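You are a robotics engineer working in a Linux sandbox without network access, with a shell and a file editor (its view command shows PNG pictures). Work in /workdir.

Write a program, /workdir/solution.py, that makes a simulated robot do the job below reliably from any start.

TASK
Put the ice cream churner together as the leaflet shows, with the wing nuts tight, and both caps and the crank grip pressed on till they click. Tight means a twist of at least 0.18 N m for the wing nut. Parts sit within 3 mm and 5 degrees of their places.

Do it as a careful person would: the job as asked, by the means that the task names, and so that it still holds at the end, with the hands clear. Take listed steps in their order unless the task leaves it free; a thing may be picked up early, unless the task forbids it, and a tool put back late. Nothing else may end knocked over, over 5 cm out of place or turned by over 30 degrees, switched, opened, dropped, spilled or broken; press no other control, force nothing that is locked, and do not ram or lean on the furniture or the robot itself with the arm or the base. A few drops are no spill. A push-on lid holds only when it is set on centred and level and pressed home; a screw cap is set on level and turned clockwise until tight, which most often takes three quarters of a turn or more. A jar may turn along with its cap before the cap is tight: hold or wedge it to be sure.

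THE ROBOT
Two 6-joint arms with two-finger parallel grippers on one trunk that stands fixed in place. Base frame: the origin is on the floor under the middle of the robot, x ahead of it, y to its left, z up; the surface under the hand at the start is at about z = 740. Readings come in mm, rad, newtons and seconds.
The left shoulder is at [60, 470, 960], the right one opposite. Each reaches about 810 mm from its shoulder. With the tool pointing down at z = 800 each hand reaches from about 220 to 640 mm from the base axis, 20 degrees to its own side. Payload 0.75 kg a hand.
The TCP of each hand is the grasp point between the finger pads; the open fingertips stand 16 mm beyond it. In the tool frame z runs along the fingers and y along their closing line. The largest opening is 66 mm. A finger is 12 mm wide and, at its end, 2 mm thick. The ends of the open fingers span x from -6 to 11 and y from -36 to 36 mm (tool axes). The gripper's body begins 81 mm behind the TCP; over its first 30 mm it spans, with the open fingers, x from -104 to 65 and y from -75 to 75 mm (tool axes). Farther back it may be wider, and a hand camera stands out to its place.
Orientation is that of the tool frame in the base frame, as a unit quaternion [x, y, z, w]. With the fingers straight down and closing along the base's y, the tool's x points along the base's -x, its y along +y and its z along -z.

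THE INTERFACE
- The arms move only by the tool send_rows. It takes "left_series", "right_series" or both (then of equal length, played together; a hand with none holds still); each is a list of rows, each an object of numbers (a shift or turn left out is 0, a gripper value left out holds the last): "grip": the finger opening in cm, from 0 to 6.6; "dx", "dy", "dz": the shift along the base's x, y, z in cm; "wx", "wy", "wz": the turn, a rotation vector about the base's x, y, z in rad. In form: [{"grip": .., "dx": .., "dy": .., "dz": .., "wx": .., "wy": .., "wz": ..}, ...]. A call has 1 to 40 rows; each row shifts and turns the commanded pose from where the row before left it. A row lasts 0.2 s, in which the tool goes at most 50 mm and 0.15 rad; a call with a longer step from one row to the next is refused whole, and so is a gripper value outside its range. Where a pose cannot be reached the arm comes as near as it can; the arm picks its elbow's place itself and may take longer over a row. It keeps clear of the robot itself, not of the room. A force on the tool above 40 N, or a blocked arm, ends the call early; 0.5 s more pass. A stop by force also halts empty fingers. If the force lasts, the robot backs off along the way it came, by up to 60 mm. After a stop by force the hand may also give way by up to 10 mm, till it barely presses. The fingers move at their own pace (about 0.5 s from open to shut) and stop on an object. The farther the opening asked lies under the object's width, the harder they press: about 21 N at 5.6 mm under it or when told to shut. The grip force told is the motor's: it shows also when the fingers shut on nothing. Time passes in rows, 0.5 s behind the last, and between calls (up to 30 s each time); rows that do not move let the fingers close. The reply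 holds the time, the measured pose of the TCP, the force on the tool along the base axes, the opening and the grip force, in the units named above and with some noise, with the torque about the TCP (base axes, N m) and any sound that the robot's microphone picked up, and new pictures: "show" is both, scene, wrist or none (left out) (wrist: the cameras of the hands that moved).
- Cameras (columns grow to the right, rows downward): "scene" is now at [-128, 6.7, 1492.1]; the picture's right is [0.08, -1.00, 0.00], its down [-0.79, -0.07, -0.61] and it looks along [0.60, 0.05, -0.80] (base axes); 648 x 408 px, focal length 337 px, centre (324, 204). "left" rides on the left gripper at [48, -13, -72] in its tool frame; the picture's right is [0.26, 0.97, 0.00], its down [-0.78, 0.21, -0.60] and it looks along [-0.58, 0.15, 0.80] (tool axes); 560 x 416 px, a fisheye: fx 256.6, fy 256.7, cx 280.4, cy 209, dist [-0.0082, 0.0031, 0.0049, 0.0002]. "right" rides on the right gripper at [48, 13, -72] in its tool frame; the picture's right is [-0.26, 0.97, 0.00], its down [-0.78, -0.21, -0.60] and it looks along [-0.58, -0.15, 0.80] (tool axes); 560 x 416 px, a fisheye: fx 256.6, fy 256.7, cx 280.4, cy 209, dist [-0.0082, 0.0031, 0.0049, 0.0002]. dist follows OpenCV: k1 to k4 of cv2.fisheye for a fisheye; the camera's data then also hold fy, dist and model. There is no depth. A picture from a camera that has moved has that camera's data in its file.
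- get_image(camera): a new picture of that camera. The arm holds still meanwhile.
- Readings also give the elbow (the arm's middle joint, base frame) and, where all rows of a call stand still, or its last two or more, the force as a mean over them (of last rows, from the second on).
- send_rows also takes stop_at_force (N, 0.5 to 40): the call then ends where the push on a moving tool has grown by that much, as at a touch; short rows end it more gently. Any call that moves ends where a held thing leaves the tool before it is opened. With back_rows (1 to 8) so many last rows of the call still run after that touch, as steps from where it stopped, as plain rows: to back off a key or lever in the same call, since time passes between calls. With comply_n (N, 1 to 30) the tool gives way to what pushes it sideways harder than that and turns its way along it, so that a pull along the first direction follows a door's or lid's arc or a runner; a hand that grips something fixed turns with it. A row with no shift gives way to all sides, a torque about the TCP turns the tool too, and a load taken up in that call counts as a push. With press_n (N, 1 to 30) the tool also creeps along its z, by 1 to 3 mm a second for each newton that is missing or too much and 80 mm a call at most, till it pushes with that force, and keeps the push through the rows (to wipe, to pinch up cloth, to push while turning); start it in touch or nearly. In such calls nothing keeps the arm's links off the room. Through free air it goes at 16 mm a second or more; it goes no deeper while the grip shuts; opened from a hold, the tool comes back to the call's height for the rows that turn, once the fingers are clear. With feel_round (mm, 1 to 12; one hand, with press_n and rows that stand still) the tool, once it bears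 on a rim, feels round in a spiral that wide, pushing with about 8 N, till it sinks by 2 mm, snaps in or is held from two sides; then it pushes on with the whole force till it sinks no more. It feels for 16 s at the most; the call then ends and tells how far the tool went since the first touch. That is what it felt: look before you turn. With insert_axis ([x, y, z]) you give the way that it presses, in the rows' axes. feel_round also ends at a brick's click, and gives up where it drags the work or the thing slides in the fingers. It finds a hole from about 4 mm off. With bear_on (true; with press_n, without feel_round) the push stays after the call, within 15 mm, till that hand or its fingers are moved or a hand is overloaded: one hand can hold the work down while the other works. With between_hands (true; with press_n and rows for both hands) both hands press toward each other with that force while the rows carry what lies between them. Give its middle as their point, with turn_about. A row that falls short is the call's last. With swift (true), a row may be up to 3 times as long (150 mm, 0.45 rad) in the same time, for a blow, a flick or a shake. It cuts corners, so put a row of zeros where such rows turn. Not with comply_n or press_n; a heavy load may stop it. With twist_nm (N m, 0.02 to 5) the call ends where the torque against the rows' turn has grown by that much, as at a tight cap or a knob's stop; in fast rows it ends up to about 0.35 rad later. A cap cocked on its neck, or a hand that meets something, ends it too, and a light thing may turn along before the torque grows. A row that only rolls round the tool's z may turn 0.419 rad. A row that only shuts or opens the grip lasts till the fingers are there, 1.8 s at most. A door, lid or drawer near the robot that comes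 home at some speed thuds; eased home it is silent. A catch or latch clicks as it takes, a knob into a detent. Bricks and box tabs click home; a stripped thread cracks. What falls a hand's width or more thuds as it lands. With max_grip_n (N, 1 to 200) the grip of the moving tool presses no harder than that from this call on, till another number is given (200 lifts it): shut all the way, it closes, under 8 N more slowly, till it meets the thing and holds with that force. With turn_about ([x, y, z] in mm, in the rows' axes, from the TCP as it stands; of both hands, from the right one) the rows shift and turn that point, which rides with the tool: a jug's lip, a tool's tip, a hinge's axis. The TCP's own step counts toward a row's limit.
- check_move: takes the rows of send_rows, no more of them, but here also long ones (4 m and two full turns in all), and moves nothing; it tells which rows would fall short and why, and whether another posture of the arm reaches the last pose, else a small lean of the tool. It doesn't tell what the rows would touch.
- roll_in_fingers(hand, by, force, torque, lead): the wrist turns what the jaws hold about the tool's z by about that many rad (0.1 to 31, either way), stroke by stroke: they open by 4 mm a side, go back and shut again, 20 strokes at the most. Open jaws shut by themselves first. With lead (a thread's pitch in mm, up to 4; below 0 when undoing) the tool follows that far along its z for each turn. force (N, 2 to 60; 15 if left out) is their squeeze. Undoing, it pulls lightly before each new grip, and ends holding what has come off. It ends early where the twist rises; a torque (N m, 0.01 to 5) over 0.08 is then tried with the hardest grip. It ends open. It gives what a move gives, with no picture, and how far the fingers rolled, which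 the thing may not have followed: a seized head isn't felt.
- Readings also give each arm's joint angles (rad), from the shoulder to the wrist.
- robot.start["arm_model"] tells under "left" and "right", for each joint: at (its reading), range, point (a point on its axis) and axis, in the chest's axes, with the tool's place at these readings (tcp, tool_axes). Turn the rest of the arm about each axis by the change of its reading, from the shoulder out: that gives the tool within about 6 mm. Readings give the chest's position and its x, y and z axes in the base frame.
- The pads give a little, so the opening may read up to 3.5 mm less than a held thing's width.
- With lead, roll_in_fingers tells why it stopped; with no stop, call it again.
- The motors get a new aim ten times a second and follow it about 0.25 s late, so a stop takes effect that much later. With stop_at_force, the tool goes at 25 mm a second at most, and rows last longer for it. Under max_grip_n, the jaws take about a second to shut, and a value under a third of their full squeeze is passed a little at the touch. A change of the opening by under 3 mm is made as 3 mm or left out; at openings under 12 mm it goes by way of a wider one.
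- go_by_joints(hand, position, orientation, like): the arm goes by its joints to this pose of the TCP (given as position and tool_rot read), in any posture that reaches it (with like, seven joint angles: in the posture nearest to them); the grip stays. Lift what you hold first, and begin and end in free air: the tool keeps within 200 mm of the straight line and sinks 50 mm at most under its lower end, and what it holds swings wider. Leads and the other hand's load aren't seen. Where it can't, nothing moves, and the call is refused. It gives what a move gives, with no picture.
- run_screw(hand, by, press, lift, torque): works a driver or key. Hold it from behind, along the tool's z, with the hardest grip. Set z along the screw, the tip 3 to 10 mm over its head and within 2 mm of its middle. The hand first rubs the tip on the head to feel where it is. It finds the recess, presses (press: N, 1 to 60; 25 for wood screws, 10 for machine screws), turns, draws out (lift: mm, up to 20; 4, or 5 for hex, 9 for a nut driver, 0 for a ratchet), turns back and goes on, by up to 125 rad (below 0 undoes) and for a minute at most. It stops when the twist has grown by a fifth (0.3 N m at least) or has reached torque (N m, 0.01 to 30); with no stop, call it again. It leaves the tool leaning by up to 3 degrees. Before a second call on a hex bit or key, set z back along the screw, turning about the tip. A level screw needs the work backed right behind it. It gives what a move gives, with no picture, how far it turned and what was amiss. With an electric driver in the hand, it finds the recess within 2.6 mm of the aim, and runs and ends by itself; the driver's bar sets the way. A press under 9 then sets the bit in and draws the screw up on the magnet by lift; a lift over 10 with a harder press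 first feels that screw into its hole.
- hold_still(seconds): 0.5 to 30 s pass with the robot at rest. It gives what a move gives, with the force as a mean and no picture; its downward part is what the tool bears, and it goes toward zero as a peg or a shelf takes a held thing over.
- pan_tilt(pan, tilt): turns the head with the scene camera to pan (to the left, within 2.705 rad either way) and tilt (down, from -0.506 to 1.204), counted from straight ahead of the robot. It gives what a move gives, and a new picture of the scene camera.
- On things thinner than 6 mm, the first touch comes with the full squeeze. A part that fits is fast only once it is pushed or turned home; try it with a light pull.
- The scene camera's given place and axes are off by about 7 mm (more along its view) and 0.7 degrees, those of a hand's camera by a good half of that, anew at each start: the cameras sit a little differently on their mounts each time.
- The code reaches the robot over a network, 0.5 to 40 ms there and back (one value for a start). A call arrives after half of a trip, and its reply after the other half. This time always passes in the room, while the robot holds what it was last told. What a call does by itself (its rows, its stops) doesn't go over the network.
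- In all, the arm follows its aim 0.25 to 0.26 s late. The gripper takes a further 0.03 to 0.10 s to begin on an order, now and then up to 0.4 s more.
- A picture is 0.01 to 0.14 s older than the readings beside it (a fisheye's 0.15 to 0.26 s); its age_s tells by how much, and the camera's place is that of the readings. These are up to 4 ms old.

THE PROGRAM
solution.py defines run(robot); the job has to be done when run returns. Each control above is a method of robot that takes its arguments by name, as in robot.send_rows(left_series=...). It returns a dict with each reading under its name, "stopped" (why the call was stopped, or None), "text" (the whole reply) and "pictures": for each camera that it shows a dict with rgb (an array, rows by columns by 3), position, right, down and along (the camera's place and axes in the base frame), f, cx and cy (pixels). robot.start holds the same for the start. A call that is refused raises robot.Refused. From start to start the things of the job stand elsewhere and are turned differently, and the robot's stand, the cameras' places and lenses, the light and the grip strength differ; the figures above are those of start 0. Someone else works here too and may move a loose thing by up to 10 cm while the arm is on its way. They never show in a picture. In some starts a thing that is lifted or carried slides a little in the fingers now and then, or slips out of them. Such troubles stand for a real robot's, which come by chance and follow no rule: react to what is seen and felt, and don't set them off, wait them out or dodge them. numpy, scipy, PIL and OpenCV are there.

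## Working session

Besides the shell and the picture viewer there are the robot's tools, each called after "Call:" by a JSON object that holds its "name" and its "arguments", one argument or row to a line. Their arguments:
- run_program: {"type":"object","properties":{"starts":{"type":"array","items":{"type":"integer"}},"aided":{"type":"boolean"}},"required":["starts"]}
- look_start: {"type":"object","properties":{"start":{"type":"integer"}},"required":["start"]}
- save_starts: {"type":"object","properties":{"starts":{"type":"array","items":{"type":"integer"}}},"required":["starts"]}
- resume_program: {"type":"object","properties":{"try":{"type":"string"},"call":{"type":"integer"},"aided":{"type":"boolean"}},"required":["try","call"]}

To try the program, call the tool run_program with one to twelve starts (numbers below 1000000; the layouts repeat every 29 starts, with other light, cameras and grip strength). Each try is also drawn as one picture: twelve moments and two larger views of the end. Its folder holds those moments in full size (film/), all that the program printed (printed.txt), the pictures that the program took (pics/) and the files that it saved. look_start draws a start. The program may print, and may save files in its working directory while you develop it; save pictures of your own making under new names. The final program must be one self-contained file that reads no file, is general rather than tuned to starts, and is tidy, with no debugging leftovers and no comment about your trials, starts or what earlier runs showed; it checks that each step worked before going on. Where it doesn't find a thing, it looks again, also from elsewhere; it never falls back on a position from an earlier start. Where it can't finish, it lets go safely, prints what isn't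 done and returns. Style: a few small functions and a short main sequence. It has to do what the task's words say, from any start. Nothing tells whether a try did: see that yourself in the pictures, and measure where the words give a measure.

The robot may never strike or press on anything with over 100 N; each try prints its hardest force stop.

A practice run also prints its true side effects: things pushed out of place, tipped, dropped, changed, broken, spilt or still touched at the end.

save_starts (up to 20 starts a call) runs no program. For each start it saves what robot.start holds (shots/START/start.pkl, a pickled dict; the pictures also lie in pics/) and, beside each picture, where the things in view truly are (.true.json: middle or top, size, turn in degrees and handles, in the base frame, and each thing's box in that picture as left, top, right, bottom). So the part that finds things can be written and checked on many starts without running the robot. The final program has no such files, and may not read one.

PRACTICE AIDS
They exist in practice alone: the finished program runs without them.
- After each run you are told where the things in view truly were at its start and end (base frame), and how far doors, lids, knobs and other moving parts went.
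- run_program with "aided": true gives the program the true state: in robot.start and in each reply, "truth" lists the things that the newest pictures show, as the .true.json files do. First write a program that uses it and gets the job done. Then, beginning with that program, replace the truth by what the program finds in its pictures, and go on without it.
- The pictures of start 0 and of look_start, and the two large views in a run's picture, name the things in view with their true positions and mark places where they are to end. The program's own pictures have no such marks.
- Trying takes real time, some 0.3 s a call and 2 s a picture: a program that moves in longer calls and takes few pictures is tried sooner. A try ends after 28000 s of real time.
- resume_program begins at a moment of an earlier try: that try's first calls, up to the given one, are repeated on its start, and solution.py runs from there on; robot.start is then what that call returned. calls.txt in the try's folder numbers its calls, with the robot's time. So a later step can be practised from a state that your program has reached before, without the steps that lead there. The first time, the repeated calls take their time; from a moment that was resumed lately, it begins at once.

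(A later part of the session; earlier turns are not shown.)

Call:
{"name": "run_program", "arguments": {
  "starts": [0,1,2,3,4,6,7,8,9,10,11,13]
}}

```text
start 0: the program ran to its end; ended at 119 s after 39 calls; force stops 0; side effects: none; picture: runs/015_start0/film.png
truly, at the start (base frame, mm): churn tub middle [432.0, 101.0, 823.0], turned -90.0 degrees; cold pack middle [655.0, 193.0, 789.0], turned 162.0 degrees; cold pack middle [770.0, 472.0, 789.0], turned -169.0 degrees; cold pack middle [491.0, 572.0, 789.0], turned -153.0 degrees; cold pack middle [588.0, 169.0, 789.0], turned 170.0 degrees; churn can middle [502.0, 346.0, 797.0], turned -82.0 degrees; churn dasher middle [350.0, 462.0, 826.0], turned 91.0 degrees; churn lid middle [366.0, 297.0, 753.0], turned 64.0 degrees; churn bridge middle [554.0, -147.0, 759.0], turned 25.0 degrees; small gear middle [396.0, -352.0, 750.0], turned -146.0 degrees; large gear middle [589.0, 26.0, 754.0], turned -114.0 degrees; wing nut middle [320.0, -70.0, 746.0], turned 26.0 degrees; wing nut middle [382.0, -83.0, 746.0], turned 90.0 degrees; white shaft cap middle [269.0, -311.0, 748.0], turned 175.0 degrees; black axle cap middle [537.0, -74.0, 748.0], turned -143.0 degrees; wooden crank grip middle [429.0, -286.0, 749.0], turned 154.0 degrees
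truly, at the end (base frame, mm): churn tub middle [432.0, 101.0, 823.0], turned -90.0 degrees; cold pack middle [655.0, 193.0, 789.0], turned 162.0 degrees; cold pack middle [770.0, 472.0, 789.0], turned -169.0 degrees; cold pack middle [491.0, 572.0, 789.0], turned -153.0 degrees; cold pack middle [588.0, 169.0, 789.0], turned 170.0 degrees; churn can middle [502.0, 346.0, 797.0], turned -82.0 degrees; churn dasher middle [350.0, 462.0, 826.0], turned 91.0 degrees; churn lid middle [366.0, 297.0, 753.0], turned 64.0 degrees; churn bridge middle [554.0, -147.0, 759.0], turned 25.0 degrees; small gear middle [396.0, -352.0, 750.0], turned -146.0 degrees; large gear middle [589.0, 26.0, 754.0], turned -114.0 degrees; wing nut middle [320.0, -70.0, 746.0], turned 26.0 degrees; wing nut middle [382.0, -83.0, 746.0], turned 90.0 degrees; white shaft cap middle [269.0, -311.0, 748.0], turned 175.0 degrees; black axle cap middle [537.0, -74.0, 748.0], turned -143.0 degrees; wooden crank grip middle [429.0, -286.0, 749.0], turned 154.0 degrees

start 1: the program ran to its end; ended at 116 s after 39 calls; force stops 0; side effects: none; picture: runs/015_start1/film.png
truly, at the start (base frame, mm): churn tub middle [531.0, 101.0, 823.0], turned -5.0 degrees; cold pack middle [629.0, 233.0, 789.0], turned 81.0 degrees; cold pack middle [463.0, 249.0, 789.0], turned 58.0 degrees; cold pack middle [637.0, 294.0, 789.0], turned 98.0 degrees; cold pack middle [345.0, 186.0, 789.0], turned -178.0 degrees; churn can middle [612.0, 392.0, 797.0], turned 139.0 degrees; churn dasher middle [474.0, 413.0, 826.0], turned 74.0 degrees; churn lid middle [302.0, 370.0, 753.0], turned -112.0 degrees; churn bridge middle [594.0, -124.0, 773.0], turned 108.0 degrees; small gear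 middle [344.0, -239.0, 750.0], turned 169.0 degrees; large gear middle [345.0, 63.0, 754.0], turned -105.0 degrees; wing nut middle [402.0, -294.0, 746.0], turned 2.0 degrees; wing nut middle [448.0, -370.0, 746.0], turned 165.0 degrees; white shaft cap middle [263.0, -312.0, 748.0], turned -72.0 degrees; black axle cap middle [312.0, -323.0, 748.0], turned 47.0 degrees; wooden crank grip middle [474.0, -62.0, 749.0], turned -174.0 degrees
truly, at the end (base frame, mm): churn tub middle [531.0, 101.0, 823.0], turned -5.0 degrees; cold pack middle [629.0, 233.0, 789.0], turned 81.0 degrees; cold pack middle [463.0, 249.0, 789.0], turned 58.0 degrees; cold pack middle [637.0, 294.0, 789.0], turned 98.0 degrees; cold pack middle [345.0, 186.0, 789.0], turned -178.0 degrees; churn can middle [612.0, 392.0, 797.0], turned 139.0 degrees; churn dasher middle [474.0, 413.0, 826.0], turned 74.0 degrees; churn lid middle [302.0, 370.0, 753.0], turned -112.0 degrees; churn bridge middle [594.0, -124.0, 773.0], turned 108.0 degrees; small gear middle [344.0, -239.0, 750.0], turned 169.0 degrees; large gear middle [345.0, 63.0, 754.0], turned -105.0 degrees; wing nut middle [402.0, -294.0, 746.0], turned 2.0 degrees; wing nut middle [448.0, -370.0, 746.0], turned 165.0 degrees; white shaft cap middle [263.0, -312.0, 748.0], turned -72.0 degrees; black axle cap middle [312.0, -323.0, 748.0], turned 47.0 degrees; wooden crank grip middle [474.0, -62.0, 749.0], turned -174.0 degrees

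start 2: the program ran to its end; ended at 118 s after 39 calls; force stops 0; side effects: none; picture: runs/015_start2/film.png
truly, at the start (base frame, mm): churn tub middle [547.0, 116.0, 823.0], turned 19.0 degrees; cold pack middle [562.0, 582.0, 789.0], turned 172.0 degrees; cold pack middle [611.0, 423.0, 789.0], turned -52.0 degrees; cold pack middle [542.0, 318.0, 789.0], turned 104.0 degrees; cold pack middle [698.0, 319.0, 789.0], turned -98.0 degrees; churn can middle [455.0, 523.0, 797.0], turned 147.0 degrees; churn dasher middle [340.0, 195.0, 826.0], turned 167.0 degrees; churn lid middle [366.0, 335.0, 753.0], turned -100.0 degrees; churn bridge middle [592.0, -180.0, 773.0], turned 84.0 degrees; small gear middle [322.0, -21.0, 750.0], turned 109.0 degrees; large gear middle [472.0, -283.0, 754.0], turned -176.0 degrees; wing nut middle [365.0, -402.0, 746.0], turned 56.0 degrees; wing nut middle [355.0, -155.0, 746.0], turned -162.0 degrees; white shaft cap middle [299.0, -337.0, 748.0], turned -116.0 degrees; black axle cap middle [340.0, 92.0, 748.0], turned -74.0 degrees; wooden crank grip middle [441.0, -150.0, 749.0], turned 93.0 degrees
truly, at the end (base frame, mm): churn tub middle [547.0, 116.0, 823.0], turned 19.0 degrees; cold pack middle [562.0, 582.0, 789.0], turned 172.0 degrees; cold pack middle [611.0, 423.0, 789.0], turned -52.0 degrees; cold pack middle [542.0, 318.0, 789.0], turned 104.0 degrees; cold pack middle [698.0, 319.0, 789.0], turned -98.0 degrees; churn can middle [455.0, 523.0, 797.0], turned 147.0 degrees; churn dasher middle [340.0, 195.0, 826.0], turned 167.0 degrees; churn lid middle [366.0, 335.0, 753.0], turned -100.0 degrees; churn bridge middle [592.0, -180.0, 773.0], turned 84.0 degrees; small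 gear middle [322.0, -21.0, 750.0], turned 109.0 degrees; large gear middle [472.0, -283.0, 754.0], turned -176.0 degrees; wing nut middle [365.0, -402.0, 746.0], turned 56.0 degrees; wing nut middle [355.0, -155.0, 746.0], turned -162.0 degrees; white shaft cap middle [299.0, -337.0, 748.0], turned -116.0 degrees; black axle cap middle [340.0, 92.0, 748.0], turned -74.0 degrees; wooden crank grip middle [441.0, -150.0, 749.0], turned 93.0 degrees

start 3: the program ran to its end; ended at 116 s after 39 calls; force stops 0; side effects: none; picture: runs/015_start3/film.png
truly, at the start (base frame, mm): churn tub middle [445.0, -30.0, 823.0], turned -89.0 degrees; cold pack middle [595.0, 269.0, 789.0], turned -143.0 degrees; cold pack middle [570.0, 487.0, 789.0], turned 95.0 degrees; cold pack middle [248.0, 373.0, 789.0], turned 20.0 degrees; cold pack middle [262.0, 29.0, 789.0], turned -119.0 degrees; churn can middle [466.0, 315.0, 797.0], turned -102.0 degrees; churn dasher middle [602.0, -60.0, 826.0], turned 44.0 degrees; churn lid middle [299.0, 240.0, 753.0], turned -140.0 degrees; churn bridge middle [537.0, -271.0, 768.0], turned 104.0 degrees; small gear middle [265.0, -372.0, 750.0], turned 60.0 degrees; large gear middle [375.0, -345.0, 754.0], turned 110.0 degrees; wing nut middle [350.0, -167.0, 746.0], turned 12.0 degrees; wing nut middle [313.0, -255.0, 746.0], turned 50.0 degrees; white shaft cap middle [298.0, -201.0, 748.0], turned 88.0 degrees; black axle cap middle [249.0, -190.0, 748.0], turned -158.0 degrees; wooden crank grip middle [304.0, -114.0, 749.0], turned -51.0 degrees
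truly, at the end (base frame, mm): churn tub middle [445.0, -30.0, 823.0], turned -89.0 degrees; cold pack middle [595.0, 269.0, 789.0], turned -143.0 degrees; cold pack middle [570.0, 487.0, 789.0], turned 95.0 degrees; cold pack middle [248.0, 373.0, 789.0], turned 20.0 degrees; cold pack middle [262.0, 29.0, 789.0], turned -119.0 degrees; churn can middle [466.0, 315.0, 797.0], turned -102.0 degrees; churn dasher middle [602.0, -60.0, 826.0], turned 44.0 degrees; churn lid middle [299.0, 240.0, 753.0], turned -140.0 degrees; churn bridge middle [537.0, -271.0, 768.0], turned 104.0 degrees; small gear middle [265.0, -372.0, 750.0], turned 60.0 degrees; large gear middle [375.0, -345.0, 754.0], turned 110.0 degrees; wing nut middle [350.0, -167.0, 746.0], turned 12.0 degrees; wing nut middle [313.0, -255.0, 746.0], turned 50.0 degrees; white shaft cap middle [298.0, -201.0, 748.0], turned 88.0 degrees; black axle cap middle [249.0, -190.0, 748.0], turned -158.0 degrees; wooden crank grip middle [304.0, -114.0, 749.0], turned -51.0 degrees

start 4: the program ran to its end; ended at 118 s after 39 calls; force stops 0; side effects: none; picture: runs/015_start4/film.png
truly, at the start (base frame, mm): churn tub middle [487.0, -202.0, 823.0], turned -90.0 degrees; cold pack middle [677.0, 84.0, 789.0], turned 114.0 degrees; cold pack middle [488.0, 156.0, 789.0], turned 33.0 degrees; cold pack middle [512.0, 355.0, 789.0], turned 173.0 degrees; cold pack middle [547.0, 61.0, 789.0], turned 68.0 degrees; churn can middle [358.0, 71.0, 797.0], turned -54.0 degrees; churn dasher middle [679.0, -166.0, 826.0], turned -112.0 degrees; churn lid middle [340.0, -91.0, 753.0], turned -98.0 degrees; churn bridge middle [542.0, -516.0, 768.0], turned 176.0 degrees; small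 gear middle [312.0, -359.0, 750.0], turned 112.0 degrees; large gear middle [474.0, -673.0, 754.0], turned 81.0 degrees; wing nut middle [466.0, -341.0, 746.0], turned -87.0 degrees; wing nut middle [317.0, -180.0, 746.0], turned 82.0 degrees; white shaft cap middle [639.0, -522.0, 748.0], turned -155.0 degrees; black axle cap middle [527.0, -333.0, 748.0], turned -78.0 degrees; wooden crank grip middle [631.0, -286.0, 749.0], turned 170.0 degrees
truly, at the end (base frame, mm): churn tub middle [487.0, -202.0, 823.0], turned -90.0 degrees; cold pack middle [677.0, 84.0, 789.0], turned 114.0 degrees; cold pack middle [488.0, 156.0, 789.0], turned 33.0 degrees; cold pack middle [512.0, 355.0, 789.0], turned 173.0 degrees; cold pack middle [547.0, 61.0, 789.0], turned 68.0 degrees; churn can middle [358.0, 71.0, 797.0], turned -54.0 degrees; churn dasher middle [679.0, -166.0, 826.0], turned -112.0 degrees; churn lid middle [340.0, -91.0, 753.0], turned -98.0 degrees; churn bridge middle [542.0, -516.0, 768.0], turned 176.0 degrees; small gear middle [312.0, -359.0, 750.0], turned 112.0 degrees; large gear middle [474.0, -673.0, 754.0], turned 81.0 degrees; wing nut middle [466.0, -341.0, 746.0], turned -87.0 degrees; wing nut middle [317.0, -180.0, 746.0], turned 82.0 degrees; white shaft cap middle [639.0, -522.0, 748.0], turned -155.0 degrees; black axle cap middle [527.0, -333.0, 748.0], turned -78.0 degrees; wooden crank grip middle [631.0, -286.0, 749.0], turned 170.0 degrees

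start 6: the program ran to its end; ended at 119 s after 39 calls; force stops 0; side effects: none; picture: runs/015_start6/film.png
truly, at the start (base frame, mm): churn tub middle [442.0, 51.0, 823.0], turned -92.0 degrees; cold pack middle [522.0, 485.0, 789.0], turned -150.0 degrees; cold pack middle [447.0, 223.0, 789.0], turned -172.0 degrees; cold pack middle [679.0, 506.0, 789.0], turned 10.0 degrees; cold pack middle [543.0, 216.0, 789.0], turned -2.0 degrees; churn can middle [351.0, 497.0, 797.0], turned 4.0 degrees; churn dasher middle [594.0, 87.0, 826.0], turned 158.0 degrees; churn lid middle [384.0, 354.0, 753.0], turned 170.0 degrees; churn bridge middle [558.0, -171.0, 773.0], turned 41.0 degrees; small gear middle [315.0, 170.0, 750.0], turned 14.0 degrees; large gear middle [308.0, -183.0, 754.0], turned 2.0 degrees; wing nut middle [361.0, -311.0, 746.0], turned 26.0 degrees; wing nut middle [290.0, 22.0, 746.0], turned 87.0 degrees; white shaft cap middle [317.0, -53.0, 748.0], turned 125.0 degrees; black axle cap middle [418.0, -222.0, 748.0], turned 158.0 degrees; wooden crank grip middle [521.0, -399.0, 749.0], turned -76.0 degrees
truly, at the end (base frame, mm): churn tub middle [442.0, 51.0, 823.0], turned -92.0 degrees; cold pack middle [522.0, 485.0, 789.0], turned -150.0 degrees; cold pack middle [447.0, 223.0, 789.0], turned -172.0 degrees; cold pack middle [679.0, 506.0, 789.0], turned 10.0 degrees; cold pack middle [543.0, 216.0, 789.0], turned -2.0 degrees; churn can middle [351.0, 497.0, 797.0], turned 4.0 degrees; churn dasher middle [594.0, 87.0, 826.0], turned 158.0 degrees; churn lid middle [384.0, 354.0, 753.0], turned 170.0 degrees; churn bridge middle [558.0, -171.0, 773.0], turned 41.0 degrees; small gear middle [315.0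, 170.0, 750.0], turned 14.0 degrees; large gear middle [308.0, -183.0, 754.0], turned 2.0 degrees; wing nut middle [361.0, -311.0, 746.0], turned 26.0 degrees; wing nut middle [290.0, 22.0, 746.0], turned 87.0 degrees; white shaft cap middle [317.0, -53.0, 748.0], turned 125.0 degrees; black axle cap middle [418.0, -222.0, 748.0], turned 158.0 degrees; wooden crank grip middle [521.0, -399.0, 749.0], turned -76.0 degrees

start 7: the program ran to its end; ended at 119 s after 39 calls; force stops 0; side effects: none; picture: runs/015_start7/film.png
truly, at the start (base frame, mm): churn tub middle [414.0, 119.0, 823.0], turned -110.0 degrees; cold pack middle [665.0, 562.0, 789.0], turned 65.0 degrees; cold pack middle [592.0, 260.0, 789.0], turned 64.0 degrees; cold pack middle [695.0, 390.0, 789.0], turned 151.0 degrees; cold pack middle [363.0, 670.0, 789.0], turned 74.0 degrees; churn can middle [473.0, 502.0, 797.0], turned -95.0 degrees; churn dasher middle [349.0, 542.0, 826.0], turned 97.0 degrees; churn lid middle [439.0, 334.0, 753.0], turned -21.0 degrees; churn bridge middle [596.0, -139.0, 767.0], turned -153.0 degrees; small gear middle [637.0, 81.0, 750.0], turned -72.0 degrees; large gear middle [332.0, -124.0, 754.0], turned 69.0 degrees; wing nut middle [395.0, -292.0, 746.0], turned -132.0 degrees; wing nut middle [570.0, 70.0, 746.0], turned 170.0 degrees; white shaft cap middle [459.0, -70.0, 748.0], turned 2.0 degrees; black axle cap middle [256.0, 51.0, 748.0], turned -37.0 degrees; wooden crank grip middle [279.0, -235.0, 749.0], turned -119.0 degrees
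truly, at the end (base frame, mm): churn tub middle [414.0, 119.0, 823.0], turned -110.0 degrees; cold pack middle [665.0, 562.0, 789.0], turned 65.0 degrees; cold pack middle [592.0, 260.0, 789.0], turned 64.0 degrees; cold pack middle [695.0, 390.0, 789.0], turned 151.0 degrees; cold pack middle [363.0, 670.0, 789.0], turned 74.0 degrees; churn can middle [473.0, 502.0, 797.0], turned -95.0 degrees; churn dasher middle [349.0, 542.0, 826.0], turned 97.0 degrees; churn lid middle [439.0, 334.0, 753.0], turned -21.0 degrees; churn bridge middle [596.0, -139.0, 767.0], turned -153.0 degrees; small gear middle [637.0, 81.0, 750.0], turned -72.0 degrees; large gear middle [332.0, -124.0, 754.0], turned 69.0 degrees; wing nut middle [395.0, -292.0, 746.0], turned -132.0 degrees; white shaft cap middle [459.0, -70.0, 748.0], turned 2.0 degrees; black axle cap middle [256.0, 51.0, 748.0], turned -37.0 degrees; wooden crank grip middle [279.0, -235.0, 749.0], turned -119.0 degrees

start 8: the program ran to its end; ended at 117 s after 39 calls; force stops 0; side effects: none; picture: runs/015_start8/film.png
truly, at the start (base frame, mm): churn tub middle [421.0, 41.0, 823.0], turned 179.0 degrees; cold pack middle [608.0, 540.0, 789.0], turned -13.0 degrees; cold pack middle [616.0, 402.0, 789.0], turned -91.0 degrees; cold pack middle [483.0, 354.0, 789.0], turned 8.0 degrees; cold pack middle [340.0, 407.0, 789.0], turned 21.0 degrees; churn can middle [480.0, 548.0, 797.0], turned 169.0 degrees; churn dasher middle [450.0, 205.0, 826.0], turned -69.0 degrees; churn lid middle [588.0, 221.0, 753.0], turned -68.0 degrees; churn bridge middle [616.0, -294.0, 766.0], turned -20.0 degrees; small gear middle [433.0, -306.0, 750.0], turned 50.0 degrees; large gear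 middle [627.0, 59.0, 754.0], turned 174.0 degrees; wing nut middle [556.0, -34.0, 746.0], turned -58.0 degrees; wing nut middle [431.0, -113.0, 746.0], turned 45.0 degrees; white shaft cap middle [367.0, -98.0, 748.0], turned -79.0 degrees; black axle cap middle [337.0, -269.0, 748.0], turned 174.0 degrees; wooden crank grip middle [354.0, -171.0, 749.0], turned -177.0 degrees
truly, at the end (base frame, mm): churn tub middle [421.0, 41.0, 823.0], turned 179.0 degrees; cold pack middle [608.0, 540.0, 789.0], turned -13.0 degrees; cold pack middle [616.0, 402.0, 789.0], turned -91.0 degrees; cold pack middle [483.0, 354.0, 789.0], turned 8.0 degrees; cold pack middle [340.0, 407.0, 789.0], turned 21.0 degrees; churn can middle [480.0, 548.0, 797.0], turned 169.0 degrees; churn dasher middle [450.0, 205.0, 826.0], turned -69.0 degrees; churn lid middle [588.0, 221.0, 753.0], turned -68.0 degrees; churn bridge middle [616.0, -294.0, 766.0], turned -20.0 degrees; small gear middle [433.0, -306.0, 750.0], turned 50.0 degrees; large gear middle [627.0, 59.0, 754.0], turned 174.0 degrees; wing nut middle [556.0, -34.0, 746.0], turned -58.0 degrees; wing nut middle [431.0, -113.0, 746.0], turned 45.0 degrees; white shaft cap middle [367.0, -98.0, 748.0], turned -79.0 degrees; black axle cap middle [337.0, -269.0, 748.0], turned 174.0 degrees; wooden crank grip middle [354.0, -171.0, 749.0], turned -177.0 degrees

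start 9: the program ran to its end; ended at 118 s after 39 calls; force stops 0; side effects: none; picture: runs/015_start9/film.png
truly, at the start (base frame, mm): churn tub middle [432.0, -54.0, 823.0], turned -87.0 degrees; cold pack middle [496.0, 380.0, 789.0], turned -11.0 degrees; cold pack middle [443.0, 156.0, 789.0], turned -85.0 degrees; cold pack middle [591.0, -36.0, 789.0], turned 173.0 degrees; cold pack middle [283.0, -25.0, 789.0], turned -157.0 degrees; churn can middle [337.0, 398.0, 797.0], turned -14.0 degrees; churn dasher middle [575.0, 129.0, 826.0], turned 163.0 degrees; churn lid middle [325.0, 217.0, 753.0], turned 94.0 degrees; churn bridge middle [475.0, -367.0, 759.0], turned 93.0 degrees; small gear middle [572.0, -162.0, 750.0], turned -3.0 degrees; large gear middle [346.0, -241.0, 754.0], turned 168.0 degrees; wing nut middle [551.0, -219.0, 746.0], turned 172.0 degrees; wing nut middle [259.0, -188.0, 746.0], turned -102.0 degrees; white shaft cap middle [259.0, -273.0, 748.0], turned 109.0 degrees; black axle cap middle [325.0, -393.0, 748.0], turned 180.0 degrees; wooden crank grip middle [260.0, -111.0, 749.0], turned -82.0 degrees
truly, at the end (base frame, mm): churn tub middle [432.0, -54.0, 823.0], turned -87.0 degrees; cold pack middle [496.0, 380.0, 789.0], turned -11.0 degrees; cold pack middle [443.0, 156.0, 789.0], turned -85.0 degrees; cold pack middle [591.0, -36.0, 789.0], turned 173.0 degrees; cold pack middle [283.0, -25.0, 789.0], turned -157.0 degrees; churn can middle [337.0, 398.0, 797.0], turned -14.0 degrees; churn dasher middle [575.0, 129.0, 826.0], turned 163.0 degrees; churn lid middle [325.0, 217.0, 753.0], turned 94.0 degrees; churn bridge middle [475.0, -367.0, 759.0], turned 93.0 degrees; small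 gear middle [572.0, -162.0, 750.0], turned -3.0 degrees; large gear middle [346.0, -241.0, 754.0], turned 168.0 degrees; wing nut middle [551.0, -219.0, 746.0], turned 172.0 degrees; wing nut middle [259.0, -188.0, 746.0], turned -102.0 degrees; white shaft cap middle [259.0, -273.0, 748.0], turned 109.0 degrees; black axle cap middle [325.0, -393.0, 748.0], turned 180.0 degrees; wooden crank grip middle [260.0, -111.0, 749.0], turned -82.0 degrees

start 10: the program ran to its end; ended at 119 s after 39 calls; force stops 0; side effects: none; picture: runs/015_start10/film.png
truly, at the start (base frame, mm): churn tub middle [437.0, -128.0, 823.0], turned -90.0 degrees; cold pack middle [372.0, 352.0, 789.0], turned 145.0 degrees; cold pack middle [689.0, 146.0, 789.0], turned 104.0 degrees; cold pack middle [667.0, 314.0, 789.0], turned 119.0 degrees; cold pack middle [564.0, 79.0, 789.0], turned 80.0 degrees; churn can middle [472.0, 188.0, 797.0], turned 167.0 degrees; churn dasher middle [430.0, 72.0, 826.0], turned 104.0 degrees; churn lid middle [275.0, 22.0, 753.0], turned 3.0 degrees; churn bridge middle [477.0, -554.0, 759.0], turned -3.0 degrees; small gear middle [300.0, -77.0, 750.0], turned 30.0 degrees; large gear middle [295.0, -456.0, 754.0], turned -97.0 degrees; wing nut middle [319.0, -615.0, 746.0], turned 6.0 degrees; wing nut middle [295.0, -254.0, 746.0], turned 126.0 degrees; white shaft cap middle [451.0, -308.0, 748.0], turned 83.0 degrees; black axle cap middle [559.0, -268.0, 748.0], turned -156.0 degrees; wooden crank grip middle [329.0, -347.0, 749.0], turned 106.0 degrees
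truly, at the end (base frame, mm): churn tub middle [437.0, -128.0, 823.0], turned -90.0 degrees; cold pack middle [372.0, 352.0, 789.0], turned 145.0 degrees; cold pack middle [689.0, 146.0, 789.0], turned 104.0 degrees; cold pack middle [667.0, 314.0, 789.0], turned 119.0 degrees; cold pack middle [564.0, 79.0, 789.0], turned 80.0 degrees; churn can middle [472.0, 188.0, 797.0], turned 167.0 degrees; churn dasher middle [430.0, 72.0, 826.0], turned 104.0 degrees; churn lid middle [275.0, 22.0, 753.0], turned 3.0 degrees; churn bridge middle [477.0, -554.0, 759.0], turned -3.0 degrees; small gear middle [300.0, -77.0, 750.0], turned 30.0 degrees; large gear middle [295.0, -456.0, 754.0], turned -97.0 degrees; wing nut middle [319.0, -615.0, 746.0], turned 6.0 degrees; wing nut middle [295.0, -254.0, 746.0], turned 126.0 degrees; white shaft cap middle [451.0, -308.0, 748.0], turned 83.0 degrees; black axle cap middle [559.0, -268.0, 748.0], turned -156.0 degrees; wooden crank grip middle [329.0, -347.0, 749.0], turned 106.0 degrees

start 11: the program ran to its end; ended at 117 s after 39 calls; force stops 0; side effects: none; picture: runs/015_start11/film.png
truly, at the start (base frame, mm): churn tub middle [436.0, 220.0, 823.0], turned -91.0 degrees; cold pack middle [464.0, 637.0, 789.0], turned -108.0 degrees; cold pack middle [694.0, 505.0, 789.0], turned 71.0 degrees; cold pack middle [582.0, 504.0, 789.0], turned 52.0 degrees; cold pack middle [486.0, 723.0, 789.0], turned 78.0 degrees; churn can middle [302.0, 451.0, 797.0], turned -173.0 degrees; churn dasher middle [485.0, 395.0, 826.0], turned 12.0 degrees; churn lid middle [270.0, 180.0, 753.0], turned -143.0 degrees; churn bridge middle [592.0, 186.0, 759.0], turned -93.0 degrees; small gear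 middle [535.0, -237.0, 750.0], turned -48.0 degrees; large gear middle [413.0, -141.0, 754.0], turned 167.0 degrees; wing nut middle [450.0, -6.0, 746.0], turned -175.0 degrees; wing nut middle [595.0, 23.0, 746.0], turned -91.0 degrees; white shaft cap middle [277.0, -216.0, 748.0], turned 14.0 degrees; black axle cap middle [321.0, -261.0, 748.0], turned 95.0 degrees; wooden crank grip middle [317.0, -90.0, 749.0], turned 179.0 degrees
truly, at the end (base frame, mm): churn tub middle [436.0, 220.0, 823.0], turned -91.0 degrees; cold pack middle [464.0, 637.0, 789.0], turned -108.0 degrees; cold pack middle [694.0, 505.0, 789.0], turned 71.0 degrees; cold pack middle [582.0, 504.0, 789.0], turned 52.0 degrees; cold pack middle [486.0, 723.0, 789.0], turned 78.0 degrees; churn can middle [302.0, 451.0, 797.0], turned -173.0 degrees; churn dasher middle [485.0, 395.0, 826.0], turned 12.0 degrees; churn lid middle [270.0, 180.0, 753.0], turned -143.0 degrees; churn bridge middle [592.0, 186.0, 759.0], turned -93.0 degrees; small gear middle [535.0, -237.0, 750.0], turned -48.0 degrees; large gear middle [413.0, -141.0, 754.0], turned 167.0 degrees; wing nut middle [450.0, -6.0, 746.0], turned -175.0 degrees; white shaft cap middle [277.0, -216.0, 748.0], turned 14.0 degrees; black axle cap middle [321.0, -261.0, 748.0], turned 95.0 degrees; wooden crank grip middle [317.0, -90.0, 749.0], turned 179.0 degrees

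start 13: the program ran to its end; ended at 118 s after 39 calls; force stops 0; side effects: none; picture: runs/015_start13/film.png
truly, at the start (base frame, mm): churn tub middle [585.0, 30.0, 823.0], turned 179.0 degrees; cold pack middle [550.0, 461.0, 789.0], turned 107.0 degrees; cold pack middle [595.0, 162.0, 789.0], turned -61.0 degrees; cold pack middle [443.0, 316.0, 789.0], turned -37.0 degrees; cold pack middle [703.0, 499.0, 789.0], turned -132.0 degrees; churn can middle [420.0, 506.0, 797.0], turned 48.0 degrees; churn dasher middle [629.0, 358.0, 826.0], turned 135.0 degrees; churn lid middle [416.0, 139.0, 753.0], turned 81.0 degrees; churn bridge middle [660.0, -177.0, 768.0], turned -55.0 degrees; small gear middle [390.0, -297.0, 750.0], turned -6.0 degrees; large gear middle [442.0, -194.0, 754.0], turned -115.0 degrees; wing nut middle [609.0, -322.0, 746.0], turned 17.0 degrees; wing nut middle [481.0, -104.0, 746.0], turned -139.0 degrees; white shaft cap middle [395.0, -23.0, 748.0], turned 172.0 degrees; black axle cap middle [450.0, 39.0, 748.0], turned 172.0 degrees; wooden crank grip middle [417.0, -372.0, 749.0], turned -173.0 degrees
truly, at the end (base frame, mm): churn tub middle [585.0, 30.0, 823.0], turned 179.0 degrees; cold pack middle [550.0, 461.0, 789.0], turned 107.0 degrees; cold pack middle [595.0, 162.0, 789.0], turned -61.0 degrees; cold pack middle [443.0, 316.0, 789.0], turned -37.0 degrees; cold pack middle [703.0, 499.0, 789.0], turned -132.0 degrees; churn can middle [420.0, 506.0, 797.0], turned 48.0 degrees; churn dasher middle [629.0, 358.0, 826.0], turned 135.0 degrees; churn lid middle [416.0, 139.0, 753.0], turned 81.0 degrees; churn bridge middle [660.0, -177.0, 768.0], turned -55.0 degrees; small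 gear middle [390.0, -297.0, 750.0], turned -6.0 degrees; large gear middle [442.0, -194.0, 754.0], turned -115.0 degrees; wing nut middle [609.0, -322.0, 746.0], turned 17.0 degrees; wing nut middle [481.0, -104.0, 746.0], turned -139.0 degrees; white shaft cap middle [395.0, -23.0, 748.0], turned 172.0 degrees; black axle cap middle [450.0, 39.0, 748.0], turned 172.0 degrees; wooden crank grip middle [417.0, -372.0, 749.0], turned -173.0 degrees
```

```bash
cd /workdir; ls runs; ls runs/015_start0; cat runs/015_start0/calls.txt | head -8 | cut -c1-200
```

```text
002_start1
004_start0
005_start0
006_start5
007_start5
008_start5
009_start34
009_start5
010_start0
011_start0
012_start0
013_start0
014_start0
015_start0
015_start1
015_start10
015_start11
015_start13
015_start2
015_start3
015_start4
015_start6
015_start7
015_start8
015_start9
calls.txt
film
film.png
log.pkl
pics
printed.txt
solution.py
1 0.8 s go_by_joints
2 1.5 s go_by_joints
3 6.3 s send_rows
4 12.4 s send_rows
5 13.5 s pan_tilt
6 15.7 s send_rows
7 16.4 s send_rows
8 20.2 s send_rows
```

```bash
cd /workdir && ls && wc -l src/*.py *.py
```

```text
__pycache__
calib.py
dev.py
dev2.py
kin.py
layouts.py
mdl.py
mont.py
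pics
plt.py
runs
shots
solution.py
src
start0
t1.py
t2.py
t3.py
t4.py
t5.py
t6.py
t7.py
t8.py
tab.py
tmp
tru.py
undist.py
  128 src/arm.py
  118 src/fit.py
   78 src/geom.py
   36 src/hand.py
   61 src/kine.py
   59 src/parts.py
  137 src/shapes.py
   76 src/view.py
   64 calib.py
   36 dev.py
   40 dev2.py
   29 kin.py
   31 layouts.py
   37 mdl.py
   11 mont.py
   11 plt.py
   19 solution.py
   24 t1.py
   26 t2.py
    9 t3.py
   40 t4.py
   35 t5.py
   16 t6.py
   28 t7.py
   17 t8.py
   16 tab.py
    9 tru.py
   14 undist.py
 1205 total
```

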